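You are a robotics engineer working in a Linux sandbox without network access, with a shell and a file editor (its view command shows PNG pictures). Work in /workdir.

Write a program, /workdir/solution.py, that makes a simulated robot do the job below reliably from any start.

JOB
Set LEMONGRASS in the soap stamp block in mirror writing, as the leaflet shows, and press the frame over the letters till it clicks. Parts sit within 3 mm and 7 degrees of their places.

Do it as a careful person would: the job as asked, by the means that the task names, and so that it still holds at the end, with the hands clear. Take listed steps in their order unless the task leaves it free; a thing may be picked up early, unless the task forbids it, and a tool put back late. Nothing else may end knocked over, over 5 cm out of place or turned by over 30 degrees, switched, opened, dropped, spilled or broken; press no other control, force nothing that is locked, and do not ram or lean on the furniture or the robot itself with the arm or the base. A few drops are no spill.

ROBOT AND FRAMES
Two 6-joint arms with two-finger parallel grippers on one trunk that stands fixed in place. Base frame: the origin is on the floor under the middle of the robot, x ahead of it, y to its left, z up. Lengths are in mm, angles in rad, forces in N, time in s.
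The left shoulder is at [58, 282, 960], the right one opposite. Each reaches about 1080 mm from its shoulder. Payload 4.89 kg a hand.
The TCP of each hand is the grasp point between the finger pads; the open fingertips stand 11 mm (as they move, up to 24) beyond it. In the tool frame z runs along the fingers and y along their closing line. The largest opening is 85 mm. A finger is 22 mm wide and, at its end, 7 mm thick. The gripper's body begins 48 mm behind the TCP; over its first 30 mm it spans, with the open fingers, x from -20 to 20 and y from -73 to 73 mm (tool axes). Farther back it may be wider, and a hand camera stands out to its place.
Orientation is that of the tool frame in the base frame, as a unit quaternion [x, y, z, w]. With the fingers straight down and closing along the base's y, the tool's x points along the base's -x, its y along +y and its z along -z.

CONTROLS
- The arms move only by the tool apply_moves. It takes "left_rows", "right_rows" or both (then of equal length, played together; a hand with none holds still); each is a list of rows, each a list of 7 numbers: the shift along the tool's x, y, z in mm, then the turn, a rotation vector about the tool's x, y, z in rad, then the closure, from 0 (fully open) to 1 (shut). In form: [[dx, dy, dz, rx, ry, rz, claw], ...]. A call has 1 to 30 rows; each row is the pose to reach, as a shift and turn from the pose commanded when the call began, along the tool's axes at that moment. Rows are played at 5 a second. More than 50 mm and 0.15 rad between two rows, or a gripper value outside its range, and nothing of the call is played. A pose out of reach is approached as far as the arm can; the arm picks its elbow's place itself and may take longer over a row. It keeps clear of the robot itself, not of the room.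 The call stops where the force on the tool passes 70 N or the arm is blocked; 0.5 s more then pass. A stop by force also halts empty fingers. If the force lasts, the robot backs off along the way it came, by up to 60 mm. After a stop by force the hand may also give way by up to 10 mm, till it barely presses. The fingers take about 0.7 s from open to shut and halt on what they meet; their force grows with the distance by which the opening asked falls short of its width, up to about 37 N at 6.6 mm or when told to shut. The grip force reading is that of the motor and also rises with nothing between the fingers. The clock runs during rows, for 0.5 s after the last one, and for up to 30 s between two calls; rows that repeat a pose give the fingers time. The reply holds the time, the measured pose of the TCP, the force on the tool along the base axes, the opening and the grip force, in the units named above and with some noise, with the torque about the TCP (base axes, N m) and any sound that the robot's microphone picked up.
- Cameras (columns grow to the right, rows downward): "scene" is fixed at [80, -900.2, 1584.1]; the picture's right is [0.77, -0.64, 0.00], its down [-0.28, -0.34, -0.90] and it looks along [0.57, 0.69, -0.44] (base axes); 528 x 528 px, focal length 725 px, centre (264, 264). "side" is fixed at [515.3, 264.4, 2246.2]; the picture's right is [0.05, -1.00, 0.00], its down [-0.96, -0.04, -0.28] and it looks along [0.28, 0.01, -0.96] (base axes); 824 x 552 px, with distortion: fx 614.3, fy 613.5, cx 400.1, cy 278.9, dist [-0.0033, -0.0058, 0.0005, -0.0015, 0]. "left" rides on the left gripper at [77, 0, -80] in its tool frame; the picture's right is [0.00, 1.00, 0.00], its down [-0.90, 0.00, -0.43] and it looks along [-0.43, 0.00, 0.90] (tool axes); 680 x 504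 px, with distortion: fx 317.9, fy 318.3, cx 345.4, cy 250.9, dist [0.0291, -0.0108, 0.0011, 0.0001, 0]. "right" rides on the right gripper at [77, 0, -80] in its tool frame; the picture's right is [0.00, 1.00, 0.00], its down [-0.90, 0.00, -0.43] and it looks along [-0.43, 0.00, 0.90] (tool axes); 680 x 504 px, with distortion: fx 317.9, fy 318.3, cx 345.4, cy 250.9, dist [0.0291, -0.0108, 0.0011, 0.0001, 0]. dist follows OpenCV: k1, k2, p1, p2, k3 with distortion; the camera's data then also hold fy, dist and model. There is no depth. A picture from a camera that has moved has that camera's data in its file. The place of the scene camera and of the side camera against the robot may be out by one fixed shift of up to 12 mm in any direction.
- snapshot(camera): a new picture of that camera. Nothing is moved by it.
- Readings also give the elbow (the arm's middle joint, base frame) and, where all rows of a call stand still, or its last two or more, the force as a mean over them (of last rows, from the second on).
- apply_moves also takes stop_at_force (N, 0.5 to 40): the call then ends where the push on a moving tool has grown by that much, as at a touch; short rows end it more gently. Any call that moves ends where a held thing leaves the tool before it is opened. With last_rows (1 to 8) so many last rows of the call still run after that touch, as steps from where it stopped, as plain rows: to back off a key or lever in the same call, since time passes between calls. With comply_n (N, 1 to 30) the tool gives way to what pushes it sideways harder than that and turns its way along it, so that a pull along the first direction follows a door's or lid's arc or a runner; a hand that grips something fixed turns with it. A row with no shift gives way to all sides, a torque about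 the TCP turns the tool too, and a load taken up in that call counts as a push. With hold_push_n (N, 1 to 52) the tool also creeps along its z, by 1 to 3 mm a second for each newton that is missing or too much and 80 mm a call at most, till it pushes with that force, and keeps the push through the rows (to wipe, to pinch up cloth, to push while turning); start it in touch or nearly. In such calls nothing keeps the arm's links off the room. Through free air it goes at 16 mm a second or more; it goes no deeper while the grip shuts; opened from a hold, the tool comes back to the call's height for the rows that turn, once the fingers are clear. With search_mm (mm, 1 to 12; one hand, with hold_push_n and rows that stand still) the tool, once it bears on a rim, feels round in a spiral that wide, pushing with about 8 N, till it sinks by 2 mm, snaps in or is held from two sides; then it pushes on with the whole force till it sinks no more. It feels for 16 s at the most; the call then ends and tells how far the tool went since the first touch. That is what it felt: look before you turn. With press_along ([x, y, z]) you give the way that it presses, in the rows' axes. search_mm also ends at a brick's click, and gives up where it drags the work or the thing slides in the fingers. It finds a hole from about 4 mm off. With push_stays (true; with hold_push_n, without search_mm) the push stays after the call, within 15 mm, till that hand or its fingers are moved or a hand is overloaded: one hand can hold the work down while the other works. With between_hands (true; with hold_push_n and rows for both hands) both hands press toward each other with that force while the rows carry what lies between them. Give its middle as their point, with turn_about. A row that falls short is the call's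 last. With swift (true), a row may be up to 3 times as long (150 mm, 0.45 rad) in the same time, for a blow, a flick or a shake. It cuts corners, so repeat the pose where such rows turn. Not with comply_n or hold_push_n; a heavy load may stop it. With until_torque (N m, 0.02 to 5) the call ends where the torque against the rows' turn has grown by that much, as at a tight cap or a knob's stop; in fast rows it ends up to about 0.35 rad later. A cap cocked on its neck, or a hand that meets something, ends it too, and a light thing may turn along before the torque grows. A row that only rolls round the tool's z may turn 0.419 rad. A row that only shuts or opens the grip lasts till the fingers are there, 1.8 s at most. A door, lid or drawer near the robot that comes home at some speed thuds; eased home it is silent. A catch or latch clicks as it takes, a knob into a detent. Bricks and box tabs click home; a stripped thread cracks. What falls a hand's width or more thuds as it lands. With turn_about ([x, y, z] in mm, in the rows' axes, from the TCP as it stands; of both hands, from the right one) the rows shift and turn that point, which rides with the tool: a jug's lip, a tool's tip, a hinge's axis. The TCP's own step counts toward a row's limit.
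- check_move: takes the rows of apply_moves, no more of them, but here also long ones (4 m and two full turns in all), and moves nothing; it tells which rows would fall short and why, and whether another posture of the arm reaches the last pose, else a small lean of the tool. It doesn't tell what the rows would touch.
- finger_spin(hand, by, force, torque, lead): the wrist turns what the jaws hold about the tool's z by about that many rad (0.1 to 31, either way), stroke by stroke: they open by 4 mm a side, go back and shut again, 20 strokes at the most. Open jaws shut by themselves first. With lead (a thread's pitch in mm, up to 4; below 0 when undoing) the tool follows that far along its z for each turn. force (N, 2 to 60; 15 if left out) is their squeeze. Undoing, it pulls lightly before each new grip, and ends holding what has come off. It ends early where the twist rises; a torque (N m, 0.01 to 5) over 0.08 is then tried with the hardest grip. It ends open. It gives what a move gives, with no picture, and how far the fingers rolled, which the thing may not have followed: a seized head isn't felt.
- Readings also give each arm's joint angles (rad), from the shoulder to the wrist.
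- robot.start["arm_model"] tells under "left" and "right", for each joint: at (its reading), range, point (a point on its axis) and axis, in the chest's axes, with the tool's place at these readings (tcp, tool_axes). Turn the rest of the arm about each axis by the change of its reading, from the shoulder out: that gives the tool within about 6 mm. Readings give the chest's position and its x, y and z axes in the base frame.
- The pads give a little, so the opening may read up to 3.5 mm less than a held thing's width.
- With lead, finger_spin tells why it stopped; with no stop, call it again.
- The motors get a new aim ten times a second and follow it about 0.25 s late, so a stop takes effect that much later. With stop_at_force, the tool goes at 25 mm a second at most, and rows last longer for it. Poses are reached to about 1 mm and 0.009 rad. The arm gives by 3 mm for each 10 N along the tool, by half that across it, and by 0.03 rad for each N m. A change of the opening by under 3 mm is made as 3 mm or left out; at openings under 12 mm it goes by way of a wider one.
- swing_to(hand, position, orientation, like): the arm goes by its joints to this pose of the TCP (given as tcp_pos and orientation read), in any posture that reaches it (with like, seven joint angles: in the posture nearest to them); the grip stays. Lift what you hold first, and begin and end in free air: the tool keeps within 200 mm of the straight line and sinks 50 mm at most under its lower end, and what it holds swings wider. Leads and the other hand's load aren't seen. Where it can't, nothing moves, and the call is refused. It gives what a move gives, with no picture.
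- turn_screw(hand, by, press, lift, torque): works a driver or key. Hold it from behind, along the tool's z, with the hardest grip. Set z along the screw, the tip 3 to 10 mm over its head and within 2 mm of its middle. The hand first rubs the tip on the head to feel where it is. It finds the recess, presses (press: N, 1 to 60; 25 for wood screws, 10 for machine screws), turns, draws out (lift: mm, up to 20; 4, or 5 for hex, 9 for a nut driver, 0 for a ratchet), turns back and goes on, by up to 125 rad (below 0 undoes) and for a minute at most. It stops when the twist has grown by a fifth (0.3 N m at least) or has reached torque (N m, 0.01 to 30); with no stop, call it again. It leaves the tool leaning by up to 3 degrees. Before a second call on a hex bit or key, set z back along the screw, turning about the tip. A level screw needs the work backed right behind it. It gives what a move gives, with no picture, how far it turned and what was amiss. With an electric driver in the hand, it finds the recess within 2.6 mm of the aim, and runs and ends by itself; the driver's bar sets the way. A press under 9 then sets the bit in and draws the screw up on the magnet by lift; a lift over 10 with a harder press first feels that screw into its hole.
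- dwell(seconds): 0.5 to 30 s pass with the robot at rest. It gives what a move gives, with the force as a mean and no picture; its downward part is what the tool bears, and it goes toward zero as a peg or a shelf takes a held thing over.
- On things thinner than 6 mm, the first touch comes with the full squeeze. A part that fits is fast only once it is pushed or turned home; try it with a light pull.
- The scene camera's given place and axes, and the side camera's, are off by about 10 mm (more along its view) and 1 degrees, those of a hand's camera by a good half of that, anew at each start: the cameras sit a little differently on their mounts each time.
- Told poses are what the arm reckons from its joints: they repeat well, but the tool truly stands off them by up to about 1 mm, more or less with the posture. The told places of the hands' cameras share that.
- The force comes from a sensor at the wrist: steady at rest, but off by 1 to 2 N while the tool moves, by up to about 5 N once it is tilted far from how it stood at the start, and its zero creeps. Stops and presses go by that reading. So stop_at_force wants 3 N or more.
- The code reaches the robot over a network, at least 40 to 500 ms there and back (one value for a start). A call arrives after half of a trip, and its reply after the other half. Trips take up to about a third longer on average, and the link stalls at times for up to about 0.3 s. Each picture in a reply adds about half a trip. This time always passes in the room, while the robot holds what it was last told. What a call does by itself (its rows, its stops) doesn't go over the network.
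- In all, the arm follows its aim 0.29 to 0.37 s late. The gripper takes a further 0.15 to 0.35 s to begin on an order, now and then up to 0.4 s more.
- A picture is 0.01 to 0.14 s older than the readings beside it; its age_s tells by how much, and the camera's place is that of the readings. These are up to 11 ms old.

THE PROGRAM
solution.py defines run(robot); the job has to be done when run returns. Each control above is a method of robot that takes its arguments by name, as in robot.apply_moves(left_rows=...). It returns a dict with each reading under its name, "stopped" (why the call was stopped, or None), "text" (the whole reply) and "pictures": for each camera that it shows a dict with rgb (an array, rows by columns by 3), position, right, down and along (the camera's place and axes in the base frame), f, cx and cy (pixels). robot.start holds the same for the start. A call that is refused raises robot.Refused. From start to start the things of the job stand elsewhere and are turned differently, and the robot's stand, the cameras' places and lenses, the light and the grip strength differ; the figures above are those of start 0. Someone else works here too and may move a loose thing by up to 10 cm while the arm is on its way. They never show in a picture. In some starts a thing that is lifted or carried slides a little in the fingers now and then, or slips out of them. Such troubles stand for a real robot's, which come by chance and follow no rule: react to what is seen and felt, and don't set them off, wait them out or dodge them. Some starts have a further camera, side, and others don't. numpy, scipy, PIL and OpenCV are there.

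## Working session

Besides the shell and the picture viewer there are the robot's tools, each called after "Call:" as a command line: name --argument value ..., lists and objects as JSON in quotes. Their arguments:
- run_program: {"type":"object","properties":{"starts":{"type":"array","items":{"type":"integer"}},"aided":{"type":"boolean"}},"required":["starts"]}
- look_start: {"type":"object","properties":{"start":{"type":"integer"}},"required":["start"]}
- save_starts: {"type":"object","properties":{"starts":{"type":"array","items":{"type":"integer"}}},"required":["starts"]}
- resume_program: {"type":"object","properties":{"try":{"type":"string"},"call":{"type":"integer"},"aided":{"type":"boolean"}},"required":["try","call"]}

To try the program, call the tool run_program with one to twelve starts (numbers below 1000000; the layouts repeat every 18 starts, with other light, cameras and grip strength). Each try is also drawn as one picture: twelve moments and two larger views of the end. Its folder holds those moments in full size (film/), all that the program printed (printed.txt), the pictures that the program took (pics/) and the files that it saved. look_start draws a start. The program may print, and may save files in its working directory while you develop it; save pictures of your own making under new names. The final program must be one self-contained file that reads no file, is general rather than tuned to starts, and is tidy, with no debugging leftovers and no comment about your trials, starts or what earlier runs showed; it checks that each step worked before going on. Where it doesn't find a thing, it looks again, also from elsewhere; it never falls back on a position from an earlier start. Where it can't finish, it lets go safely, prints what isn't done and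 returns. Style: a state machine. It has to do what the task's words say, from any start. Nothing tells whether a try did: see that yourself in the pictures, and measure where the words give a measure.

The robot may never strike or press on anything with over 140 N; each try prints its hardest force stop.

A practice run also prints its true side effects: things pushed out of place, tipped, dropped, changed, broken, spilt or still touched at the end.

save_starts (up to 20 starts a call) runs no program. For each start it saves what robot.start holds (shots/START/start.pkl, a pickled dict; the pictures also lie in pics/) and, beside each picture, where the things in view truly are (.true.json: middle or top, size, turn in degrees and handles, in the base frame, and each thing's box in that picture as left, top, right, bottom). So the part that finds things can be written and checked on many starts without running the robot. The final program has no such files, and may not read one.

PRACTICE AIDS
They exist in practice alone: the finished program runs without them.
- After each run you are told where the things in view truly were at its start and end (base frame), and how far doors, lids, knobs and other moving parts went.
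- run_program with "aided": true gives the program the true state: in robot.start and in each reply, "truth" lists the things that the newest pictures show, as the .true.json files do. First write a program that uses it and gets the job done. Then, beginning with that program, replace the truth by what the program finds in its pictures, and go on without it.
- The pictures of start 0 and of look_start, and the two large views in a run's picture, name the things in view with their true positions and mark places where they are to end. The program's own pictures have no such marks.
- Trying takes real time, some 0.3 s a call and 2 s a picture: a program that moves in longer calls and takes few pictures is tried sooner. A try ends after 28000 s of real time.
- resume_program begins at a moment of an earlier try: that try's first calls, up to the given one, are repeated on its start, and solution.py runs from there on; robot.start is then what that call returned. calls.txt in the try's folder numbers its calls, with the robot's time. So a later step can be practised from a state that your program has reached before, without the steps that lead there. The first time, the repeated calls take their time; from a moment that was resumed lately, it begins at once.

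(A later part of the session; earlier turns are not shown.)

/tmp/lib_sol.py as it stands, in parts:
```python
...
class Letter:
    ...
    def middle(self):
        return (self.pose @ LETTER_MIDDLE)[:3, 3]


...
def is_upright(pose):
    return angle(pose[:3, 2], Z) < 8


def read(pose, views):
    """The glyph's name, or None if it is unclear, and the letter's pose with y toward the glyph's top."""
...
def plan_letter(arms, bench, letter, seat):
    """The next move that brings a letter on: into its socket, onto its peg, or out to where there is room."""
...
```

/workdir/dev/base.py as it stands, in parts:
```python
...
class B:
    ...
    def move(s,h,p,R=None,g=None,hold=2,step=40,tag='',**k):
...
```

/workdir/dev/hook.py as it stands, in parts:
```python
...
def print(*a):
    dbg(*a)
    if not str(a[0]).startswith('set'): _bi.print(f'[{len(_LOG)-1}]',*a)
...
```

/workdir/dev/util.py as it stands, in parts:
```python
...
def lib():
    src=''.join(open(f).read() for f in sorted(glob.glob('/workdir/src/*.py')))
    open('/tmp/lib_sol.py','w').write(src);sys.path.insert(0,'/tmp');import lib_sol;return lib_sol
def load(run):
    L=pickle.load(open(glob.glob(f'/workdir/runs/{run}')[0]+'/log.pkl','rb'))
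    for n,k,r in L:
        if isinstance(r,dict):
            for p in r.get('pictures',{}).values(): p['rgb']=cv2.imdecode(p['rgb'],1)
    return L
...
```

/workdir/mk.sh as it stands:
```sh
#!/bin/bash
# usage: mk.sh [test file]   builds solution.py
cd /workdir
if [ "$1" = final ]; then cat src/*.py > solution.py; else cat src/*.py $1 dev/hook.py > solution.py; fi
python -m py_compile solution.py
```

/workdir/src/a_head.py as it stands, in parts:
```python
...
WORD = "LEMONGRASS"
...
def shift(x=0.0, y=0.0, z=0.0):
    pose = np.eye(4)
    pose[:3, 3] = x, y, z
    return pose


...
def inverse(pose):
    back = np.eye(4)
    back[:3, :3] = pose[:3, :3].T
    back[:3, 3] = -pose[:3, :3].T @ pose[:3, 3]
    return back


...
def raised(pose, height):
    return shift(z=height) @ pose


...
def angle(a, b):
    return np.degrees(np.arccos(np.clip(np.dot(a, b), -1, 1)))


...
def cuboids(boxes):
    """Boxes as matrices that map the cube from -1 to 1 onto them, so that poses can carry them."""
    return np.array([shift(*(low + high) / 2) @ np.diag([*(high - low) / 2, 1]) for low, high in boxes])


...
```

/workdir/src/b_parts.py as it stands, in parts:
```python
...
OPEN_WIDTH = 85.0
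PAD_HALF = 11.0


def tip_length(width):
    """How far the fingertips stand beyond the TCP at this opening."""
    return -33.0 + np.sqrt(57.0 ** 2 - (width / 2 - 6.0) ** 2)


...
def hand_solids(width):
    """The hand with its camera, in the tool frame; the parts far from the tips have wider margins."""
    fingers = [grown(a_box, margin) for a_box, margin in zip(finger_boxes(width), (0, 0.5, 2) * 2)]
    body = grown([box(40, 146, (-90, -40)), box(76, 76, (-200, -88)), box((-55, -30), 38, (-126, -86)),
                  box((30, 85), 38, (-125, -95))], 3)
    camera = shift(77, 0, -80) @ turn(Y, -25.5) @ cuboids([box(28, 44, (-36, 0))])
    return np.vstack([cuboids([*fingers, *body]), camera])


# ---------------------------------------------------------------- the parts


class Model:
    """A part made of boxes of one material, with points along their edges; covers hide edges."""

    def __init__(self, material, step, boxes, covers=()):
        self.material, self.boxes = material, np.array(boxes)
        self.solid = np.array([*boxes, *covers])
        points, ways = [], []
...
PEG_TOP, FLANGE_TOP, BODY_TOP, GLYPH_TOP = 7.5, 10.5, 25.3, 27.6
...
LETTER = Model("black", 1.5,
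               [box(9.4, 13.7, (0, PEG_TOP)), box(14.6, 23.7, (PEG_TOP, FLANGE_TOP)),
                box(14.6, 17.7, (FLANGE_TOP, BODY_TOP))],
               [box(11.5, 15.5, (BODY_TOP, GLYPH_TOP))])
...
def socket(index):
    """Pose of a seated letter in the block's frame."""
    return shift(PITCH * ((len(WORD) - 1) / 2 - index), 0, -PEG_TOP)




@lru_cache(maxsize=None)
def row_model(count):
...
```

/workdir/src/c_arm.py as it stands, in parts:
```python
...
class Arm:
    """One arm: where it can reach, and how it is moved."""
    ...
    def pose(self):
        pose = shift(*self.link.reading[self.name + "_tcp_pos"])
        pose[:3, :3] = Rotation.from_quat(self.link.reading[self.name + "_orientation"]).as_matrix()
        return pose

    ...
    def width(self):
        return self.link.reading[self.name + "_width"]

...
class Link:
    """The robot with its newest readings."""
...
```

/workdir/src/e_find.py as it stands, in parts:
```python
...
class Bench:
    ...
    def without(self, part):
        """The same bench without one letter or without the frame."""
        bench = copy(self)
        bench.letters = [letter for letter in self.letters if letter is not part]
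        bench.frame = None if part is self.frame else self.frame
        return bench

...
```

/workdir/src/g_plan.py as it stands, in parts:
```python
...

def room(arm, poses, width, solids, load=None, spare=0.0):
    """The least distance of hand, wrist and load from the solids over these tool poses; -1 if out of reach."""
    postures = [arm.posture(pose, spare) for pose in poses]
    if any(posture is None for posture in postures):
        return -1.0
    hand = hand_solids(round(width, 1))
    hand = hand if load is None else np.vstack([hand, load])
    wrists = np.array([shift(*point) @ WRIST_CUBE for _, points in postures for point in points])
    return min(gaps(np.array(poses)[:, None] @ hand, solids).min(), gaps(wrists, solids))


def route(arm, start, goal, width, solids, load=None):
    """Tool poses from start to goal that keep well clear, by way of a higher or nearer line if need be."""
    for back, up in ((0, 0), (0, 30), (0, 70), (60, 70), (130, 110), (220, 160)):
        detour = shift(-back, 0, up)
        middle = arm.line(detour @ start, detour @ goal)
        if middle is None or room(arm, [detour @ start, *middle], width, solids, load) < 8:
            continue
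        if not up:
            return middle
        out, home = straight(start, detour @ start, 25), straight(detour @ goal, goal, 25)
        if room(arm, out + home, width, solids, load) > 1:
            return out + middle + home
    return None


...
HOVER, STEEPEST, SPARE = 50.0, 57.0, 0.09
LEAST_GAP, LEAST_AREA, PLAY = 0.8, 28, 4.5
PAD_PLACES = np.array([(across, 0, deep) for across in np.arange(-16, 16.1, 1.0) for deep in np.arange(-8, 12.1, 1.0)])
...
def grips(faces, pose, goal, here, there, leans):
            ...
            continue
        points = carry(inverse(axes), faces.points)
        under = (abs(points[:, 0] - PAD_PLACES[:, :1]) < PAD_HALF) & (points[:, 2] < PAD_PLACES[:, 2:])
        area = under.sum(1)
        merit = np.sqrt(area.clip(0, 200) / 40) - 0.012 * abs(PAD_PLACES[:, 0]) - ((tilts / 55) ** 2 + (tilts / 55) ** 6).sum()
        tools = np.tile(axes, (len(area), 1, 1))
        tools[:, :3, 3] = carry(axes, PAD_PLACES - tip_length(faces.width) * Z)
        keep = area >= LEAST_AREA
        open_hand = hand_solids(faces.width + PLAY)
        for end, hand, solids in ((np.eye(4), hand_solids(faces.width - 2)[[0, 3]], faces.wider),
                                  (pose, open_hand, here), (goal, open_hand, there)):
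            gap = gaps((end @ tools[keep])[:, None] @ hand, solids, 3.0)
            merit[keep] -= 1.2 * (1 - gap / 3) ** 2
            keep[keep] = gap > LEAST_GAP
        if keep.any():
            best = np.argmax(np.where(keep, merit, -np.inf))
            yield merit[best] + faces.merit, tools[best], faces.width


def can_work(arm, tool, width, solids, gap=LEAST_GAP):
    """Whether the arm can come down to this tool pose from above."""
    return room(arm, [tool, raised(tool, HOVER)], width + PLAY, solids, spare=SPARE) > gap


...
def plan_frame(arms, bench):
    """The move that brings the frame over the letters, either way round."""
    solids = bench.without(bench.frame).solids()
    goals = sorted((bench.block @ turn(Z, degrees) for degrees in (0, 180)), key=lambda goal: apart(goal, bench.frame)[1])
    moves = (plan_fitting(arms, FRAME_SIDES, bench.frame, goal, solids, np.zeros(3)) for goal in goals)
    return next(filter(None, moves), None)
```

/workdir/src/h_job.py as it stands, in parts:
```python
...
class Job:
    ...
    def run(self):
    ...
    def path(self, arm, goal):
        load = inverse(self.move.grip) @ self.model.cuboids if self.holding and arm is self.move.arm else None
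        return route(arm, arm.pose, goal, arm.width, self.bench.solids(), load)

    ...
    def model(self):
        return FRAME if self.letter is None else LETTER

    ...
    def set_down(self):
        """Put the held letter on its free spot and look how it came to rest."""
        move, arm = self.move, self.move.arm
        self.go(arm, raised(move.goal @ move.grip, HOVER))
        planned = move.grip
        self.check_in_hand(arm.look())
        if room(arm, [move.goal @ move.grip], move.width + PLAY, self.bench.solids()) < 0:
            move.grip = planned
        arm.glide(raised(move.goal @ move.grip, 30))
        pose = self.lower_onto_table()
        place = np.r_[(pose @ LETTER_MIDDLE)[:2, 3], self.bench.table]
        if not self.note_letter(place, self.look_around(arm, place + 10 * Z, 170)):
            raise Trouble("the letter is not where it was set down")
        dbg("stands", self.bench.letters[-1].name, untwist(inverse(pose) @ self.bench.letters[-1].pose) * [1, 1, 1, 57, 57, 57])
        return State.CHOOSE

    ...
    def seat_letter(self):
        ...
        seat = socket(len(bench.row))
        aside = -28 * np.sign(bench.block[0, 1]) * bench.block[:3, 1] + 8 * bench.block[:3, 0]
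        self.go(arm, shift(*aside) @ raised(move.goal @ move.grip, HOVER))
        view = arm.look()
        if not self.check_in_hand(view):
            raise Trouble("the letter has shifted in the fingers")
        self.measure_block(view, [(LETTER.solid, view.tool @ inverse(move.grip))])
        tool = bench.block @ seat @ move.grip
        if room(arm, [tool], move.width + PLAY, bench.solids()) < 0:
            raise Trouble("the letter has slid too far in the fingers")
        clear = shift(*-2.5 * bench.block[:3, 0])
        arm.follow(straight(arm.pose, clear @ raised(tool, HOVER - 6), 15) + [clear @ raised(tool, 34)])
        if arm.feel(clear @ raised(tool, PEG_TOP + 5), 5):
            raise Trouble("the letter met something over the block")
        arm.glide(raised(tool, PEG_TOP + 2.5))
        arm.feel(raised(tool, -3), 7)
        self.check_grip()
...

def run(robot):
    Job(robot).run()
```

```bash
cd /workdir && cat runs/010_start8/debug.txt | head -120; cat dev/util.py; ls runs/010_start8 runs/010_start8/film
```

```text
[24] cal right [1.9 -1.1 -5.3 -0.5 0.1 0.8] <0.96 n3704 6.2 -0.0 -1.0 0.0 0.0 0.2> <0.60 n1855 3.4 1.9 -0.5 -0.0 -0.0 0.2>
[36] cal left [0.7 4.1 7.3 0.0 -0.3 -0.4] <0.94 n3795 -0.2 -0.4 1.3 -0.0 0.0 -0.0> <0.60 n1864 0.3 0.3 0.4 0.0 -0.0 0.0>
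[36] stock <0.92 n7624 0.1 -0.1 -0.0 -0.0 0.0 -0.0> <0.58 n3878 -0.2 -0.1 -0.1 -0.0 0.6 -0.0>
[56] letters: A G S P N R T S E M O ?
[59] pick None right <0.96 n85 0.0 0.2 0.0 -0.0 -0.0 0.2>
[63] take 18.0 17.7 [0.1 0.6 -0.5] [0.0 -0.4 0.1]
[66] in hand <0.98 n39 0.4 -0.1 -0.2 0.0 0.1 -0.0> <0.98 n39 0.7 -0.1 -0.7 0.0 0.1 -0.0>
[68] down [0.3 0.1 0.3] [0.0 -0.3 1.6] stopped in row 12 (right hand): the force on the tool changed by as much as was asked; the commanded pose now lies on the row's line, as far along as the tool got
[77] stands None [0.4 0.1 -0.4 0.2 -0.0 -0.0]
[80] pick None right <0.94 n93 0.6 0.3 -0.0 -0.0 0.0 0.4>
[84] take 18.0 17.7 [0.5 0.0 -0.7] [-0.3 1.1 0.0]
[87] in hand <0.48 n23 0.8 -0.1 0.2 0.0 0.5 -0.0> <0.85 n23 1.4 -0.1 -0.2 0.0 0.3 0.0>
[89] down [0.2 -0.1 -0.1] [0.0 0.1 0.2] stopped in row 12 (right hand): the force on the tool changed by as much as was asked; the commanded pose now lies on the row's line, as far along as the tool got
[98] stands L [0.3 -0.1 -0.3 0.0 -0.0 179.0]
[101] pick L right <0.90 n75 -0.1 -0.0 0.1 -0.0 -0.0 0.2>
[105] take 18.0 17.7 [-0.0 -0.6 0.6] [0.2 -0.3 0.8]
[109] in hand <0.85 n16 -0.5 -0.3 -0.4 0.1 -0.1 -0.0> <0.87 n16 -0.3 -0.3 -1.0 0.1 0.2 -0.0>
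[109] block <0.94 n322 -0.2 -0.1 -0.0 0.0 -0.0 0.0>
[113] seat [-0.5 0.3 0.4] [-0.3 -0.5 6.3] 
[116] read L [0.88 0.50]
[116] set L
[122] pick E left <0.71 n60 -0.1 0.0 0.1 -0.0 0.0 -0.0>
[126] take 18.0 17.7 [-0.2 0.0 0.2] [-0.3 0.3 0.7]
[130] in hand <0.92 n17 -0.2 0.2 -0.0 -0.0 0.1 -0.0> <0.92 n17 -0.5 0.2 0.3 -0.0 0.5 -0.0>
[130] block <0.88 n341 0.4 -0.5 -0.0 0.0 -0.0 -0.1>
[134] seat [-0.4 -0.3 11.6] [-0.4 0.2 0.8] 
[134] SEAT_LETTER: the peg did not go into its socket
[137] down [0.9 0.3 1.2] [-0.5 0.5 1.6] stopped in row 16 (left hand): the force on the tool changed by as much as was asked; the commanded pose now lies on the row's line, as far along as the tool got
[160] stock <0.91 n3872 -0.0 -0.2 0.0 -0.0 0.0 -0.1> <0.59 n1881 -0.4 0.5 0.5 0.2 -0.9 -0.3>
[186] letters: L* A G S P N R T S M O E
[189] pick E right <0.92 n76 -0.1 -0.1 0.1 0.0 0.0 0.1>
[193] take 18.0 17.7 [-0.4 0.2 0.1] [0.0 -0.2 0.5]
[196] in hand <0.98 n17 -0.4 0.2 -0.2 -0.1 -0.2 0.0> <0.98 n17 -0.4 0.2 -0.2 -0.1 -0.2 0.0>
[196] block <0.91 n370 -0.1 -0.2 -0.0 -0.0 -0.0 -0.1>
[200] seat [-0.4 -0.0 12.0] [0.7 0.6 1.7] 
[200] SEAT_LETTER: the peg did not go into its socket
[203] down [0.2 0.5 0.5] [0.2 0.3 1.2] stopped in row 16 (right hand): the force on the tool changed by as much as was asked; the commanded pose now lies on the row's line, as far along as the tool got
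[226] stock <0.93 n2776 -0.3 -0.1 0.0 -0.0 0.0 -0.0> <0.72 n1549 0.0 -0.9 0.7 0.1 -0.6 -0.0>
[253] letters: L* A G S P N R T S M O E
[256] pick E right <0.93 n76 0.3 0.1 0.1 -0.0 0.0 0.1>
[260] take 18.0 17.7 [0.4 -0.2 -0.0] [0.0 -0.6 -0.1]
[263] in hand <0.93 n17 -0.7 -0.2 -0.4 0.1 -0.3 -0.0> <0.96 n16 -0.9 -0.2 -0.4 0.1 0.2 -0.0>
[263] block <0.90 n374 -0.1 -0.7 -0.1 0.0 -0.0 -0.0>
[267] seat [-1.4 0.2 1.0] [0.6 0.0 1.4] 
[270] read E [0.97 0.65]
[270] set LE
[275] pick M left <0.73 n60 0.4 0.0 0.1 -0.0 0.0 -0.3>
[279] take 18.0 17.7 [-0.2 -0.1 -0.3] [-0.7 0.5 0.9]
[282] in hand <0.96 n17 -0.2 0.1 -0.1 -0.0 -0.1 0.0> <0.97 n17 -0.6 0.1 0.5 -0.0 0.1 0.0>
[282] block <0.82 n336 0.3 0.3 -0.1 0.0 -0.0 -0.0>
[286] seat [-0.2 0.3 11.0] [-0.8 0.1 0.9] 
[286] SEAT_LETTER: the peg did not go into its socket
[289] down [0.4 -0.1 0.3] [-0.9 0.0 1.6] stopped in row 16 (left hand): the force on the tool changed by as much as was asked; the commanded pose now lies on the row's line, as far along as the tool got
[312] stock <0.90 n3742 -0.0 0.1 0.0 -0.0 0.0 -0.0> <0.62 n1836 -0.3 -0.5 0.4 0.0 -0.4 0.0>
[340] letters: L* E* A G S P N R T S O M
[343] pick M right <0.84 n71 -0.2 -0.1 0.0 -0.0 -0.0 -0.5>
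[347] take 18.0 17.7 [0.4 0.2 -0.3] [0.6 -1.2 0.3]
[350] in hand <0.98 n17 -0.4 -0.0 -0.2 0.0 -0.2 -0.0> <0.98 n17 -0.4 -0.0 -0.1 0.0 -0.1 -0.0>
[350] block <0.92 n367 -0.4 -0.3 -0.0 -0.0 0.0 -0.0>
[354] seat [-0.6 -0.2 4.4] [0.2 -1.3 1.1] 
[354] SEAT_LETTER: the peg did not go into its socket
[357] down [-0.4 0.6 -0.5] [0.3 -1.3 0.8] stopped in row 16 (right hand): the force on the tool changed by as much as was asked; the commanded pose now lies on the row's line, as far along as the tool got
[380] stock <0.89 n3780 0.1 0.1 0.0 -0.0 0.0 0.1> <0.65 n1828 0.6 0.3 2.1 0.6 -5.3 -0.2>
[409] letters: L* E* A G S P N R T S O M
[412] pick M right <0.84 n76 0.1 0.1 0.0 -0.0 -0.0 0.1>
[416] take 18.0 17.7 [-0.4 0.5 0.5] [0.1 -1.5 0.5]
[419] in hand <0.80 n15 -0.3 0.2 -0.2 -0.1 -0.0 0.0> <0.78 n15 -0.2 0.2 -0.6 -0.1 0.3 0.0>
[419] block <0.91 n366 -0.1 -0.2 -0.0 -0.0 0.0 -0.0>
[423] seat [-0.8 0.0 11.8] [0.3 -0.8 0.6] 
[423] SEAT_LETTER: the peg did not go into its socket
[426] down [-0.4 0.1 0.8] [0.4 -1.7 -0.2] stopped in row 16 (right hand): the force on the tool changed by as much as was asked; the commanded pose now lies on the row's line, as far along as the tool got
[449] stock <0.89 n3872 -0.2 0.0 0.0 -0.0 0.0 0.2> <0.58 n1890 -0.5 0.3 0.6 0.2 -0.7 -0.1>
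[475] letters: L* E* A G S P N R T S O M
[478] pick M right <0.84 n76 0.2 -0.0 0.0 -0.0 -0.0 0.2>
[482] take 18.0 17.7 [-0.3 0.1 -0.3] [0.5 -1.7 0.2]
[485] in hand <0.91 n16 -0.6 0.1 -0.3 -0.0 -0.1 -0.0> <0.98 n16 -0.7 0.1 -0.1 -0.0 -0.1 0.0>
[485] block <0.92 n376 -0.1 -0.3 -0.0 -0.0 -0.0 -0.0>
[489] seat [0.0 -0.3 11.2] [0.8 -1.5 0.7] 
[489] SEAT_LETTER: the peg did not go into its socket
[492] down [-0.0 -0.4 0.6] [0.1 -1.6 0.9] stopped in row 16 (right hand): the force on the tool changed by as much as was asked; the commanded pose now lies on the row's line, as far along as the tool got
[515] stock <0.95 n2774 -0.1 -0.1 0.0 -0.0 0.0 0.1> <0.74 n1605 0.3 -0.1 0.6 0.1 -1.1 0.2>
[541] letters: L* E* A G S P N R T S O M
[544] pick M right <0.84 n76 -0.2 0.1 0.0 -0.0 0.0 0.2>
[548] take 18.0 17.7 [-0.3 0.2 -0.1] [-0.3 -1.8 0.3]
[551] in hand <0.70 n17 -0.9 0.0 -0.5 -0.0 -0.4 -0.0> <0.97 n17 -1.2 0.1 -0.5 -0.0 0.6 0.0>
[551] block <0.94 n369 0.0 -0.3 -0.0 0.0 0.0 -0.1>
[555] seat [-0.7 -0.0 4.3] [0.7 -1.0 0.5] 
[555] SEAT_LETTER: the peg did not go into its socket
[558] down [-0.2 -0.0 3.3] [0.2 -2.0 -0.8] stopped in row 14 (right hand): the force on the tool changed by as much as was asked; the commanded pose now lies on the row's line, as far along as the tool got
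[581] stock <0.88 n3746 0.1 -0.2 0.0 -0.0 0.0 -0.0> <0.61 n1858 -0.5 0.6 0.4 0.0 -0.3 0.2>
[607] letters: L* A G S P N R T S O M
[607] CHOOSE: no E was found that the hands can take
[628] stock <0.91 n3783 -0.0 0.0 0.0 -0.0 0.0 0.1> <0.65 n1833 0.7 0.8 1.8 0.5 -5.2 -0.1>
[655] letters: L* A G S P N R T S O E
[658] pick E right <0.73 n75 0.3 -0.0 0.1 -0.0 0.0 1.3>
[662] take 18.0 17.7 [0.4 -0.0 0.6] [-0.1 -1.6 0.3]
[665] in hand <0.17 n17 -0.4 0.0 -0.3 -0.0 -0.1 0.0> <0.55 n25 0.2 0.0 -0.8 0.0 -8.4 -0.0>
[665] block <0.75 n378 -0.3 -0.6 -0.0 -0.0 -0.0 -0.0>
[665] SEAT_LETTER: the letter has slid too far in the fingers
[667] down [0.1 0.8 2.0] [0.0 -1.0 0.2] stopped in row 15 (right hand): the force on the tool changed by as much as was asked; the commanded pose now lies on the row's line, as far along as the tool got
[690] stock <0.90 n3872 -0.1 -0.1 0.0 -0.0 0.0 0.1> <0.58 n1878 -0.7 0.5 0.5 0.1 -0.6 -0.0>
[716] letters: L* A G S P N R T S O E
[719] pick E right <0.73 n75 -0.1 0.0 0.0 -0.0 0.0 -0.1>
[723] take 18.0 17.7 [-0.5 -0.9 -0.6] [-0.1 -2.7 -0.6]
[726] in hand <0.05 n17 -0.3 -0.0 -0.3 0.0 -0.0 -0.0> <0.76 n24 -0.5 -0.1 -0.5 -0.0 -11.4 0.0>
[726] block <0.77 n382 -0.2 -0.5 -0.0 -0.0 -0.0 -0.0>
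[730] seat [-0.4 -0.4 7.2] [-0.4 -3.4 0.3] 
[730] SEAT_LETTER: the peg did not go into its socket
[733] down [-0.3 -0.1 0.9] [-0.3 -2.1 -0.1] stopped in row 15 (right hand): the force on the tool changed by as much as was asked; the commanded pose now lies on the row's line, as far along as the tool got
[756] stock <0.94 n2774 -0.2 -0.1 0.0 -0.0 0.0 -0.0> <0.74 n1593 0.4 -0.9 1.0 0.1 -1.0 -0.0>
[784] letters: L* A G S P N R T S O M
[784] CHOOSE: no E was found that the hands can take
[805] stock <0.89 n3761 -0.1 0.1 0.0 -0.0 0.0 0.4> <0.60 n1856 -0.2 0.4 0.3 -0.0 -0.1 0.0>
[831] letters: L* A G S P N R T S O E
[834] pick E right <0.62 n75 0.3 0.3 0.1 -0.0 0.0 -0.4>
[838] take 18.0 17.7 [-0.7 0.0 0.3] [-0.3 -2.0 -0.6]
[841] in hand <0.00 n16 0.0 0.0 0.0 0.0 0.0 0.0> <0.55 n25 -0.9 -0.1 -1.3 0.0 -9.8 -0.0>
[841] block <0.75 n383 -0.4 -0.2 0.0 -0.0 0.0 -0.1>
[841] SEAT_LETTER: the letter has slid too far in the fingers
[843] down [-0.5 0.2 2.4] [0.0 -1.9 -1.3] stopped in row 14 (right hand): the force on the tool changed by as much as was asked; the commanded pose now lies on the row's line, as far along as the tool got
import sys,pickle,glob,numpy as np,cv2,types,os
np.set_printoptions(precision=2,suppress=True,linewidth=170)
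def lib():
    src=''.join(open(f).read() for f in sorted(glob.glob('/workdir/src/*.py')))
    open('/tmp/lib_sol.py','w').write(src);sys.path.insert(0,'/tmp');import lib_sol;return lib_sol
def load(run):
    L=pickle.load(open(glob.glob(f'/workdir/runs/{run}')[0]+'/log.pkl','rb'))
    for n,k,r in L:
        if isinstance(r,dict):
            for p in r.get('pictures',{}).values(): p['rgb']=cv2.imdecode(p['rgb'],1)
    return L
def views(S,L):
    link=S.Link(types.SimpleNamespace(start=L[0][2]));arms={n:S.Arm(link,n) for n in('left','right')};out={}
    for i,(n,k,r) in enumerate(L):
        if n=='apply_moves': link.reading=r
        if n=='snapshot' and k['camera'] in arms: out[i]=S.View(arms[k['camera']],r['pictures'][k['camera']])
    return link,arms,out
def truth(s):
    import json
    th={}
    for f in glob.glob(f'/workdir/shots/{s%18}/pics/*.true.json'):
        for t in json.load(open(f))['things']: th[(t['name'],tuple(t['centre']))]=t
    return list(th.values())
def tile(ims,cols,out='/workdir/v/a.png'):
    ims=[(np.clip(m*170,0,255).astype(np.uint8) if m.dtype!=np.uint8 else m) for m in ims]
    ims=[np.dstack([m]*3) if m.ndim==2 else m for m in ims]
    h=max(m.shape[0] for m in ims);w=max(m.shape[1] for m in ims)
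    W=np.zeros((h*((len(ims)+cols-1)//cols),w*cols,3),np.uint8)
    for i,m in enumerate(ims): W[i//cols*h:i//cols*h+m.shape[0],i%cols*w:i%cols*w+m.shape[1]]=m
    cv2.imwrite(out,W[...,::-1])
def setup(S,run):
    L=load(run);link,arms,V=views(S,L);V=list(V.values());B=S.Bench()
    B.block=S.sight_block(V[:6],900,None);B.frame=S.sight_frame(V[:6],900,B.block);zs=[]
    for a in arms.values():
        own=[v for v in V if v.arm is a][:8]
        F=S.adjust([S.Fit(S.STRIPE,B.block,(20,20,15,0,0,9)),S.Fit(S.FRAME,B.frame,(20,20,15,0,0,9))],own,(18,14,10,7,5,3,2,2),a)
        a.calibrated=True;B.block,B.frame=F[0].pose,F[1].pose;zs.append(B.block[2,3])
    B.table=np.mean(zs)-20;B.tray=B.frame
    B.holders=S.find_holders(V,B.table);B.leaflet=S.find_leaflet(V,B.table,B.block);B.edge=S.find_edge(V,B.table,B.frame[0,3])
    return link,arms,V,B
def f(p): return None if p is None else f"({p[0,3]:.1f},{p[1,3]:.1f},{p[2,3]:.1f},{np.degrees(np.arctan2(p[1,0],p[0,0])):.1f})"
def crop(S,v,pose,model=None,others=(),r=45,z=3):
    model=model or S.LETTER;c=v.project((pose@S.LETTER_MIDDLE)[:3,3][None])[0]
    M=np.array([[z,0,z*(r-c[0])],[0,z,z*(r-c[1])]]);im=cv2.warpAffine((v.rgb.clip(0,1.3)**.6*210).astype(np.uint8),M,(2*r*z,2*r*z),flags=cv2.INTER_CUBIC)
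    for p in S.outline(model,pose,v,others)[1]: cv2.circle(im,tuple(int(round(k)) for k in M@[*p,1]),1,(255,0,0),-1)
    return im
runs/010_start8:
cal.pkl
calls.txt
debug.txt
film
film.png
log.pkl
pics
printed.txt
solution.py

runs/010_start8/film:
00_0s.png
01_52s.png
02_109s.png
03_194s.png
04_304s.png
05_476s.png
06_696s.png
07_860s.png
08_1065s.png
09_1383s.png
10_1706s.png
11_2064s.png
```

```bash
cd /workdir && cat > dev/q1.py <<'E'
import sys;sys.path.insert(0,'/workdir/dev')
from util import *
L=pickle.load(open('/workdir/runs/010_start8/log.pkl','rb'))
for i in [111,112,113,131,132,133,134,199,200,266,267,285,286,353,354]:
    n,k,r=L[i]
    h='left' if 'left_rows' in k else 'right'
    rows=np.array(k[h+'_rows'])
    print(i,n,h,len(rows),rows[0][:3],rows[-1][:3],{a:b for a,b in k.items() if 'rows' not in a},'t',r['t'],r[h+'_tcp_pos'],r[h+'_ft_force'],r[h+'_torque'],r['stopped'])
print(L[134][2]['text'])
print(L[113][2]['text'])
E
python dev/q1.py
```

```text
111 apply_moves right 11 [ 0.02 -0.06  4.  ] [ 0.09 -0.31 21.98] {'stop_at_force': 5} t 221.2 [674.9, -41.7, 960.5] [0.7, -0.3, 0.7] [0.03, 0.11, 0.0] None
112 apply_moves right 2 [-2.25  0.72  2.46] [-2.25  0.72  2.46] {} t 222.3 [676.0, -43.7, 957.3] [0.6, -0.2, 0.3] [0.01, 0.11, 0.02] None
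113 apply_moves right 9 [-0.02 -0.03  0.94] [-0.29 -0.45 12.28] {'stop_at_force': 7} t 224.9 [675.7, -43.5, 948.4] [-0.3, -0.5, 6.3] [-0.03, 0.15, 0.01] None
131 apply_moves left 5 [3.47 9.48 2.06] [10.37 28.48 16.18] {} t 268.3 [676.4, -26.0, 982.9] [-0.3, 0.2, 0.7] [-0.02, -0.02, 0.02] None
132 apply_moves left 11 [-0.09 -0.    3.95] [-0.5  -0.02 21.73] {'stop_at_force': 5} t 271.3 [676.7, -26.6, 960.9] [-0.4, 0.4, 0.8] [-0.04, -0.05, 0.03] None
133 apply_moves left 2 [-2.31 -0.35  2.24] [-2.31 -0.35  2.24] {} t 272.4 [676.3, -28.1, 960.6] [-0.3, 2.3, 4.6] [-0.04, -0.01, 0.01] None
134 apply_moves left 10 [-0.1   0.01  1.99] [-0.74  0.11 14.93] {'stop_at_force': 7} t 274.0 [676.1, -28.3, 960.3] [-0.4, 0.2, 0.8] [-0.05, -0.03, 0.01] stopped in row 4 (left hand): the force on the tool changed by as much as was asked; the commanded pose now lies on the row's line, as far along as the tool got
199 apply_moves right 2 [-2.7   0.03  2.55] [-2.7   0.03  2.55] {} t 405.4 [675.9, -28.2, 960.8] [0.1, 2.7, 3.7] [-0.03, 0.08, 0.02] None
200 apply_moves right 10 [-0.11  0.02  2.84] [-0.6   0.12 15.14] {'stop_at_force': 7} t 406.9 [676.0, -28.5, 960.6] [0.7, 0.6, 1.7] [-0.02, 0.06, 0.01] stopped in row 4 (right hand): the force on the tool changed by as much as was asked; the commanded pose now lies on the row's line, as far along as the tool got
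266 apply_moves right 2 [-2.15 -0.38  1.84] [-2.15 -0.38  1.84] {} t 536.4 [675.9, -28.2, 959.8] [1.0, 0.0, 0.4] [0.03, 0.07, 0.03] None
267 apply_moves right 10 [-0.01  0.    1.9 ] [-0.11  0.02 14.26] {'stop_at_force': 7} t 538.8 [676.1, -26.9, 949.5] [0.6, 0.0, 1.4] [0.08, 0.0, 0.02] stopped in row 9 (right hand): the force on the tool changed by as much as was asked; the commanded pose now lies on the row's line, as far along as the tool got
285 apply_moves left 2 [-2.67  0.18  2.64] [-2.67  0.18  2.64] {} t 577.7 [676.4, -12.5, 960.4] [-0.5, 2.5, 4.5] [-0.01, -0.04, 0.01] None
286 apply_moves left 10 [-0.04 -0.04  1.91] [-0.28 -0.28 14.31] {'stop_at_force': 7} t 579.3 [676.5, -12.6, 960.1] [-0.8, 0.1, 0.9] [0.01, -0.11, 0.01] stopped in row 4 (left hand): the force on the tool changed by as much as was asked; the commanded pose now lies on the row's line, as far along as the tool got
353 apply_moves right 2 [-2.54  0.03  2.91] [-2.54  0.03  2.91] {} t 720.9 [676.0, -11.6, 959.0] [0.1, 0.1, 1.6] [0.16, 0.06, 0.02] None
354 apply_moves right 9 [-0.03  0.01  0.99] [-0.42  0.19 12.9 ] {'stop_at_force': 7} t 722.9 [676.2, -11.5, 953.5] [0.2, -1.3, 1.1] [0.24, 0.11, 0.01] stopped in row 7 (right hand): the force on the tool changed by as much as was asked; the commanded pose now lies on the row's line, as far along as the tool got
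t: 274.0
left_tcp_pos: [676.1, -28.3, 960.3]
left_orientation: [0.708, 0.706, -0.004, -0.001]
left_ft_force: [-0.4, 0.2, 0.8]
left_torque: [-0.05, -0.03, 0.01]
left_width: 18.0
left_finger_force: 52.1
left_joint angles: [0.45, 0.684, 0.0, 1.11, 1.791, 1.564, -1.122]
left_elbow: [298.9, 296.9, 1288.8]
right_tcp_pos: [400.6, -480.6, 1189.7]
right_orientation: [-0.001, 1.0, 0.001, -0.001]
right_ft_force: [1.0, -0.3, 0.5]
right_torque: [0.03, 0.16, 0.0]
right_width: 24.8
right_finger_force: 0.0
right_joint angles: [-0.574, -0.398, 0.0, 1.763, 1.363, 1.571, -0.576]
right_elbow: [-73.9, -325.0, 1352.0]
left joints allow a turn about the tool's z of: [1.92, -4.189]
chest position: [0.0, -0.1, 960.1]
chest axes: [[1.0, 0.0, 0.0], [0.0, 1.0, 0.0], [0.0, 0.0, 1.0]]
stopped in row 4 (left hand): the force on the tool changed by as much as was asked; the commanded pose now lies on the row's line, as far along as the tool got
t: 224.9
left_tcp_pos: [398.7, 480.2, 1188.9]
left_orientation: [-0.001, 1.0, -0.002, 0.001]
left_ft_force: [-0.4, 0.4, 0.4]
left_mean force: [-0.59, 0.2, 0.51]
left_torque: [-0.06, -0.05, 0.01]
left_width: 85.2
left_finger_force: 0.1
left_joint angles: [-0.579, -0.403, 0.0, 1.77, 1.365, 1.567, -0.578]
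left_elbow: [-75.8, 323.0, 1351.1]
right_tcp_pos: [675.7, -43.5, 948.4]
right_orientation: [0.713, 0.702, 0.006, 0.0]
right_ft_force: [-0.3, -0.5, 6.3]
right_mean force: [-0.51, -0.52, 6.25]
right_torque: [-0.03, 0.15, 0.01]
right_width: 18.0
right_finger_force: 51.5
right_joint angles: [0.36, 0.585, 0.0, 1.311, 1.908, 1.566, 1.946]
right_elbow: [276.9, -330.8, 1313.9]
right joints allow a turn about the tool's z of: [1.047, -4.887]
chest position: [-0.1, -0.1, 960.1]
chest axes: [[1.0, 0.0, 0.0002], [0.0, 1.0, 0.0], [-0.0002, 0.0, 1.0]]
```

```bash
cd /workdir && cat runs/010_start8/printed.txt | tail -30; ls runs/010_start8/pics | head -5; ls runs/010_start8/pics | wc -l
```

```text
[186] letters: L* A G S P N R T S M O E
[200] SEAT_LETTER: the peg did not go into its socket
[253] letters: L* A G S P N R T S M O E
[286] SEAT_LETTER: the peg did not go into its socket
[340] letters: L* E* A G S P N R T S O M
[354] SEAT_LETTER: the peg did not go into its socket
[409] letters: L* E* A G S P N R T S O M
[423] SEAT_LETTER: the peg did not go into its socket
[475] letters: L* E* A G S P N R T S O M
[489] SEAT_LETTER: the peg did not go into its socket
[541] letters: L* E* A G S P N R T S O M
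[555] SEAT_LETTER: the peg did not go into its socket
[607] letters: L* A G S P N R T S O M
[607] CHOOSE: no E was found that the hands can take
[655] letters: L* A G S P N R T S O E
[665] SEAT_LETTER: the letter has slid too far in the fingers
[716] letters: L* A G S P N R T S O E
[730] SEAT_LETTER: the peg did not go into its socket
[784] letters: L* A G S P N R T S O M
[784] CHOOSE: no E was found that the hands can take
[831] letters: L* A G S P N R T S O E
[841] SEAT_LETTER: the letter has slid too far in the fingers
[892] letters: L* A G S P N R T S O E
[906] SEAT_LETTER: the peg did not go into its socket
[958] letters: L* A G S P N R T S O M
[958] CHOOSE: no E was found that the hands can take
[1005] letters: L* A G S P N R T S O E
[1015] SEAT_LETTER: the letter has slid too far in the fingers
[1015] Not done: 1 of 10 letters are known to be set, and the frame is not pressed home.
cpu 63 pics 345
000_left.json
000_left.png
000_right.json
000_right.png
000_scene.json
698
```

```bash
cd /workdir && python - <<'E'
import re
def sub(f,a,b,n=1):
    s=open(f).read(); assert s.count(a)>=1,(f,a); 
    if n==1: assert s.count(a)==1,(f,a,s.count(a))
    open(f,'w').write(s.replace(a,b))
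sub('src/b_parts.py','''PAD_HALF = 11.0
''','''PAD_HALF = 11.0
PLAY = 4.5
''')
sub('src/b_parts.py','''    return np.vstack([cuboids([*fingers, *body]), camera])
''','''    return np.vstack([cuboids([*fingers, *body]), camera])


def pad_solids(width):
    """The pads as they bite on a part of this width."""
    return hand_solids(width - 3)[[0, 3]]


def gripping_solids(width):
    """The room that the hand needs to shut on a part of this width and to let go of it."""
    return np.vstack([pad_solids(width), hand_solids(width + PLAY)])
''')
sub('src/b_parts.py','''-PEG_TOP)




@lru''','''-PEG_TOP)


@lru''')
g='src/g_plan.py'
sub(g,'''def room(arm, poses, width, solids, load=None, spare=0.0):
    """The least distance of hand, wrist and load from the solids over these tool poses; -1 if out of reach."""''','''def room(arm, poses, hand, solids, spare=0.0):
    """The least distance of hand and wrist from the solids over these tool poses; -1 if out of reach."""''')
sub(g,'''    hand = hand_solids(round(width, 1))
    hand = hand if load is None else np.vstack([hand, load])
''','')
sub(g,'def route(arm, start, goal, width, solids, load=None):','def route(arm, start, goal, hand, solids):')
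sub(g,'*middle], width, solids, load)','*middle], hand, solids)')
sub(g,'out + home, width, solids, load)','out + home, hand, solids)')
sub(g,'LEAST_GAP, LEAST_AREA, PLAY = 0.8, 28, 4.5','LEAST_GAP, LEAST_AREA = 0.8, 28')
sub(g,'''        open_hand = hand_solids(faces.width + PLAY)
        for end, hand, solids in ((np.eye(4), hand_solids(faces.width - 2)[[0, 3]], faces.wider),
                                  (pose, open_hand, here), (goal, open_hand, there)):''','''        whole = gripping_solids(faces.width)
        for end, hand, solids in ((np.eye(4), pad_solids(faces.width), faces.wider),
                                  (pose, whole, here), (goal, whole, there)):''')
sub(g,'raised(tool, HOVER)], width + PLAY, solids, spare=SPARE)','raised(tool, HOVER)], gripping_solids(width), solids, SPARE)')
h='src/h_job.py'
sub(h,'''        load = inverse(self.move.grip) @ self.model.cuboids if self.holding and arm is self.move.arm else None
        return route(arm, arm.pose, goal, arm.width, self.bench.solids(), load)''','''        hand = hand_solids(round(arm.width))
        if self.holding and arm is self.move.arm:
            hand = np.vstack([hand, inverse(self.move.grip) @ self.model.cuboids])
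        return route(arm, arm.pose, goal, hand, self.bench.solids())''')
sub(h,'[move.goal @ move.grip], move.width + PLAY, self','[move.goal @ move.grip], gripping_solids(move.width), self')
sub(h,'[tool], move.width + PLAY, bench','[tool], gripping_solids(move.width), bench')
sub('dev/hook.py','def run(robot):\n','MOST_TROUBLES=3\ndef run(robot):\n')
E
cat dev/s10.py; cat dev/s9.py
```

```text
# plan the whole job offline
from util import *
import time
S=lib();from lib_sol import *
for s in sys.argv[1:]:
    B,am,ch=pickle.load(open(f'/workdir/dev/bench{s}.pkl','rb'))
    link=Link(types.SimpleNamespace(start={'arm_model':am,'chest position':ch}));arms=[Arm(link,n) for n in('left','right')]
    print('== start',s);k=0;t0=time.time();stuck=set()
    while k<10:
        known=[l for l in B.letters if l.name==WORD[k] and l.seat is None]
        cand=[(l,k) for l in known] or [(l,None) for l in B.letters if l.name is None]
        for l,seat in cand:
            m=plan_letter(arms,B,l,seat)
            if m: break
        else:
            l=cand[0][0];print('  STUCK',l.true,l.middle.round(),round(angle(l.pose[:3,2],Z)));l.pose=shift(B.edge+50,-400,B.table);l.name=l.true;continue
        so=B.solids(l);a,b=m.pose@m.grip,m.goal@m.grip
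        seated=np.allclose(m.goal,B.block@socket(k))
        rt=route(m.arm,raised(a,HOVER),raised(b,HOVER),m.width,so,inverse(m.grip)@LETTER.cuboids)
        tl=angle(a[:3,2],-Z),angle(b[:3,2],-Z)
        if not seated or max(tl)>1 or rt is None or (b[:3,0]@B.block[:3,0])>0: print(f"  {l.true} {'seat' if seated else 'stage'} {m.arm.name[0]} t{angle(l.pose[:3,2],Z):.0f}>{angle(m.goal[:3,2],Z):.0f} w{m.width:.1f} lean {tl[0]:.0f}/{tl[1]:.0f} gap {room(m.arm,[a],m.width+PLAY,so):.1f}/{room(m.arm,[b],m.width+PLAY,so):.1f} from {l.middle[:2].round()} to {m.goal[:2,3].round()} tip {(m.grip@shift(z=tip_length(m.width)))[:3,3].round()} cam{b[:3,0]@B.block[:3,0]:.0f} route {rt and len(rt)}")
        l.pose=m.goal
        if is_upright(l.pose): l.name=l.true
        if seated: l.seat=k;k+=1
    print('  time',round(time.time()-t0))
# inventory offline -> bench pickles
from util import *
S=lib();from lib_sol import *
for r in sys.argv[1:]:
    link,arms,V,B=setup(S,r);s=int(r.split('start')[1]);e=[]
    T=[t for t in truth(s) if t['name'].startswith('letter')]
    for h in B.holders:
        for x,y in HOLDER_SLOTS:
            p=h@shift(x,y,-PEG_TOP);W=best_views(V,p[:3,3]+20*Z,4)
            ft=refit_letter(p,W,[(HOLDER.boxes,h)],(1,1,.3,0,0,2),(3,2,2));e.append(round(float(ft.score),2))
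            if ft.score>GOOD_FIT: n,p=read(ft.pose,W);B.letters.append(Letter(p,n,True))
    for pl in dark_places(V,B):
        W=best_views(V,pl+10*Z,4);H=B.hiders(pl+10*Z);p=seek_letter(pl,W,H)
        if p is None: e.append(pl.round());continue
        n,p=read(p,W);l=Letter(p,n);B.letters.append(l);t=min(T,key=lambda t:np.linalg.norm(l.middle-t['centre']))
        e.append(f"{t['name'][-1]}{n or ''} {t['tilt']}/{angle(p[:3,2],Z):.0f} e{np.linalg.norm(l.middle-t['centre']):.1f} {refit_letter(p,W,H,(1,1,1,0,0,1),(2,)).score:.2f}")
    for l in B.letters:
        t=min(T,key=lambda t:np.linalg.norm(l.middle-t['centre']));l.true=t['name'][-1].upper() if np.linalg.norm(l.middle-t['centre'])<9 else l.name
    print(r,len(B.letters),e)
    pickle.dump((B,link.start['arm_model'],link.start['chest position']),open(f'/workdir/dev/bench{s}.pkl','wb'))
```

```bash
cd /workdir && cat > dev/s10.py <<'E'
# plan the whole job offline
from util import *
import time
S=lib();from lib_sol import *
for s in sys.argv[1:]:
    B,am,ch=pickle.load(open(f'/workdir/dev/bench{s}.pkl','rb'))
    link=Link(types.SimpleNamespace(start={'arm_model':am,'chest position':ch}));arms=[Arm(link,n) for n in('left','right')]
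    print('== start',s);k=0;t0=time.time();stuck=set()
    while k<10:
        known=[l for l in B.letters if l.name==WORD[k] and not l.seated]
        cand=[(l,k) for l in known] or [(l,None) for l in B.letters if l.name is None]
        for l,seat in cand:
            m=plan_letter(arms,B,l,seat)
            if m: break
        else:
            l=cand[0][0];print('  STUCK',l.true,l.middle.round(),round(angle(l.pose[:3,2],Z)));l.pose=shift(B.edge+50,-400,B.table);l.name=l.true;continue
        so=B.without(l).solids();a,b=m.pose@m.grip,m.goal@m.grip
        seated=np.allclose(m.goal,B.block@socket(k))
        rt=route(m.arm,raised(a,HOVER),raised(b,HOVER),np.vstack([hand_solids(m.width),inverse(m.grip)@LETTER.cuboids]),so)
        tl=angle(a[:3,2],-Z),angle(b[:3,2],-Z);G=gripping_solids(m.width)
        if '-v' in os.environ.get('V','') or not seated or max(tl)>1 or rt is None or (b[:3,0]@B.block[:3,0])>0: print(f"  {l.true} {'seat' if seated else 'stage'} {m.arm.name[0]} t{angle(l.pose[:3,2],Z):.0f}>{angle(m.goal[:3,2],Z):.0f} w{m.width:.1f} lean {tl[0]:.0f}/{tl[1]:.0f} gap {room(m.arm,[a],G,so):.1f}/{room(m.arm,[b],G,so):.1f} from {l.middle[:2].round()} to {m.goal[:2,3].round()} tip {(m.grip@shift(z=tip_length(m.width)))[:3,3].round()} cam{b[:3,0]@B.block[:3,0]:.0f} route {rt and len(rt)}")
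        l.pose=m.goal
        if is_upright(l.pose): l.name=l.true
        if seated: l.seated=True;k+=1;B.letters.remove(l);B.letters.append(l)
    m=plan_frame(arms,B);print('  frame',m and (m.arm.name,(m.grip@shift(z=tip_length(m.width)))[:3,3].round(),round(angle(m.grip[:3,2],-Z))),'time',round(time.time()-t0))
E
cd dev && python s9.py 007_start11 008_start0 008_start3 008_start14 008_start15 >/dev/null && V=-v python s10.py 14 && python s10.py 11 0 3 15
```

```text
== start 14
  L seat r t0>0 w17.7 lean 0/0 gap 5.4/5.3 from [ 644. -270.] to [ 696. -125.] tip [ 0.  0. 13.] cam-1 route 6
  E seat l t0>0 w17.7 lean 0/0 gap 5.7/2.7 from [708. 170.] to [ 697. -109.] tip [-5.  0. 13.] cam-1 route 27
  M stage l t101>0 w14.6 lean 52/49 gap 3.3/3.0 from [589.  70.] to [556.  54.] tip [ 0.  0. 11.] cam1 route 29
  M seat r t0>0 w17.7 lean 0/0 gap 12.8/2.7 from [556.  54.] to [697. -93.] tip [-5.  0. 13.] cam-1 route 34
  O seat l t0>0 w17.7 lean 0/0 gap 5.8/2.7 from [706. 125.] to [698. -77.] tip [-5.  0. 13.] cam-1 route 7
  N stage r t102>102 w14.6 lean 14/14 gap 5.6/5.8 from [ 783. -316.] to [628. -14.] tip [ 0. -2. 17.] cam1 route 14
  N stage r t102>0 w14.6 lean 52/49 gap 2.8/2.9 from [628.   0.] to [628.   0.] tip [ 0.  2. 11.] cam-0 route 21
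  N seat r t0>0 w17.7 lean 0/0 gap 12.8/2.7 from [628.   0.] to [699. -61.] tip [-5.  0. 13.] cam-1 route 20
  G seat r t0>0 w17.7 lean 0/0 gap 5.4/2.7 from [ 697. -222.] to [699. -45.] tip [-5.  0. 13.] cam-1 route 32
  R seat l t0>0 w17.7 lean 0/0 gap 5.6/2.7 from [654. 218.] to [700. -29.] tip [-5.  0. 13.] cam-1 route 9
  A seat r t0>0 w17.7 lean 0/0 gap 5.4/2.7 from [ 641. -225.] to [700. -13.] tip [-5.  0. 13.] cam-1 route 8
  S seat r t0>0 w17.7 lean 0/0 gap 5.4/2.7 from [ 700. -267.] to [701.   3.] tip [-5.  0. 13.] cam-1 route 10
  S seat l t0>0 w17.7 lean 0/0 gap 5.6/2.7 from [652. 173.] to [702.  19.] tip [-5.  0. 13.] cam-1 route 6
  frame ('right', array([0., 0., 6.]), 0) time 10
== start 11
  E stage l t0>0 w14.6 lean 0/0 gap 2.2/15.0 from [797. 137.] to [706. 144.] tip [ 0. -0. 20.] cam-0 route 4
  E seat r t0>0 w17.7 lean 6/6 gap 13.3/2.9 from [706. 144.] to [850. -46.] tip [-6.  0. 15.] cam-1 route 8
  M seat l t0>0 w17.7 lean 18/18 gap 4.6/2.4 from [765. 137.] to [850. -30.] tip [-4.  0. 14.] cam-1 route 26
  A stage r t90>0 w17.7 lean 48/42 gap 3.2/10.0 from [ 814. -314.] to [ 706. -162.] tip [-4.  0. 17.] cam1 route 31
  O stage r t90>0 w17.7 lean 48/42 gap 3.4/10.0 from [728. 222.] to [706. 144.] tip [-4.  0. 17.] cam0 route 22
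  O seat l t0>0 w17.7 lean 18/18 gap 11.0/2.4 from [706. 144.] to [850. -14.] tip [-4.  0. 14.] cam-1 route 21
  N stage r t90>90 w13.7 lean 0/0 gap 3.6/3.3 from [805. -91.] to [695. 135.] tip [ 4.  0. -6.] cam1 route 8
  N stage l t90>0 w17.7 lean 44/46 gap 3.2/10.6 from [706. 144.] to [706. 144.] tip [-4.  0. 19.] cam-1 route 22
  N seat l t0>0 w17.7 lean 12/12 gap 11.4/3.2 from [706. 144.] to [850.   2.] tip [-5.  0. 14.] cam-1 route 7
  G seat r t0>0 w17.7 lean 18/18 gap 5.7/3.0 from [ 858. -150.] to [850.  18.] tip [-9.  0. 17.] cam-1 route 28
  R seat l t0>0 w17.7 lean 6/6 gap 4.7/2.3 from [802. 260.] to [850.  34.] tip [-5.  0. 13.] cam-1 route 8
  A seat r t0>0 w17.7 lean 24/24 gap 13.4/2.9 from [ 706. -162.] to [850.  50.] tip [-10.   0.  18.] cam-1 route 29
  S stage r t102>102 w14.6 lean 14/14 gap 1.5/15.0 from [ 855. -109.] to [ 694. -155.] tip [0. 6. 8.] cam-0 route 24
  S stage r t102>0 w14.6 lean 48/53 gap 2.5/3.0 from [ 706. -162.] to [ 706. -162.] tip [ 0.  2. 17.] cam1 route 24
  frame ('left', array([-0.,  0.,  8.]), 12) time 15
== start 0
  L stage r t90>90 w17.7 lean 0/0 gap 1.6/11.2 from [ 876. -293.] to [ 643. -149.] tip [-4.  0. 24.] cam0 route 11
  L stage r t90>0 w17.7 lean 44/46 gap 3.2/10.6 from [ 656. -144.] to [ 656. -144.] tip [-4.  0. 19.] cam1 route 21
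  E seat l t0>0 w17.7 lean 6/6 gap 5.2/2.3 from [807. 224.] to [795. -62.] tip [-5.  0. 13.] cam-1 route 27
  N stage r t90>0 w17.7 lean 48/42 gap 3.0/9.3 from [ 772. -310.] to [ 656. -144.] tip [-4.  0. 17.] cam-1 route 19
  G stage r t101>0 w14.6 lean 48/53 gap 0.8/5.2 from [651. -91.] to [ 656. -198.] tip [ 0.  7. 19.] cam0 route 27
  M stage l t102>102 w27.6 lean 18/18 gap 2.7/6.0 from [765. 136.] to [656. 166.] tip [ 4.  2. 14.] cam-0 route 18
  M stage l t102>0 w14.6 lean 52/49 gap 3.0/3.0 from [656. 180.] to [656. 180.] tip [ 0.  0. 11.] cam1 route 18
  S seat r t0>0 w17.7 lean 6/6 gap 6.2/2.9 from [ 807. -195.] to [788.  66.] tip [-6.  0. 15.] cam-1 route 9
  frame ('left', array([-0.,  0.,  6.]), 0) time 12
== start 3
  E stage l t102>102 w14.6 lean 0/0 gap 3.0/6.4 from [896. 202.] to [696.  83.] tip [ 0. -5. 13.] cam-1 route 9
  E stage r t102>0 w14.6 lean 52/49 gap 3.0/3.0 from [705.  72.] to [705.  72.] tip [ 0.  0. 11.] cam0 route 17
  M stage r t102>0 w14.6 lean 52/50 gap 1.8/2.4 from [820.  18.] to [705.  72.] tip [ 0.  9. 11.] cam0 route 23
  O seat r t0>0 w17.7 lean 30/30 gap 5.7/2.8 from [854.  71.] to [ 829. -129.] tip [-11.   0.  19.] cam-1 route 7
  R seat l t0>0 w17.7 lean 24/24 gap 3.2/2.8 from [797. 160.] to [834. -82.] tip [-4.  0. 15.] cam-1 route 9
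  S seat r t0>0 w17.7 lean 18/18 gap 5.9/3.0 from [797. 115.] to [837. -50.] tip [-9.  0. 17.] cam-1 route 6
  S seat r t0>0 w17.7 lean 6/6 gap 6.0/2.9 from [ 847. -316.] to [839. -34.] tip [-6.  0. 15.] cam-1 route 10
  frame ('right', array([0., 0., 6.]), 0) time 11
== start 15
  L seat r t0>0 w17.7 lean 0/0 gap 2.4/14.3 from [ 817. -105.] to [800. -62.] tip [-0.  0. 22.] cam1 route 13
  E seat l t0>0 w17.7 lean 6/6 gap 5.0/2.3 from [845. 287.] to [800. -46.] tip [-5.  0. 13.] cam1 route 18
  N stage r t90>0 w17.7 lean 48/42 gap 3.2/9.3 from [ 717. -302.] to [ 655. -144.] tip [-4.  0. 17.] cam-1 route 16
  M stage r t90>0 w17.7 lean 48/42 gap 2.9/10.0 from [673. 244.] to [655. 162.] tip [-4.  0. 17.] cam0 route 24
  A seat r t0>0 w17.7 lean 6/6 gap 6.2/2.9 from [ 752. -150.] to [800.  50.] tip [-6.  0. 15.] cam-1 route 7
  S seat l t0>0 w17.7 lean 6/6 gap 2.5/2.9 from [733. 136.] to [800.  66.] tip [-6.  0. 20.] cam-1 route 4
  S stage l t102>0 w14.6 lean 52/50 gap 2.5/3.0 from [ 683. -203.] to [ 655. -144.] tip [ 0.  0. 11.] cam-0 route 25
  frame ('left', array([-0.,  0.,  6.]), 0) time 8
```

```bash
cd /workdir && ./mk.sh
```

```text
(no output)
```

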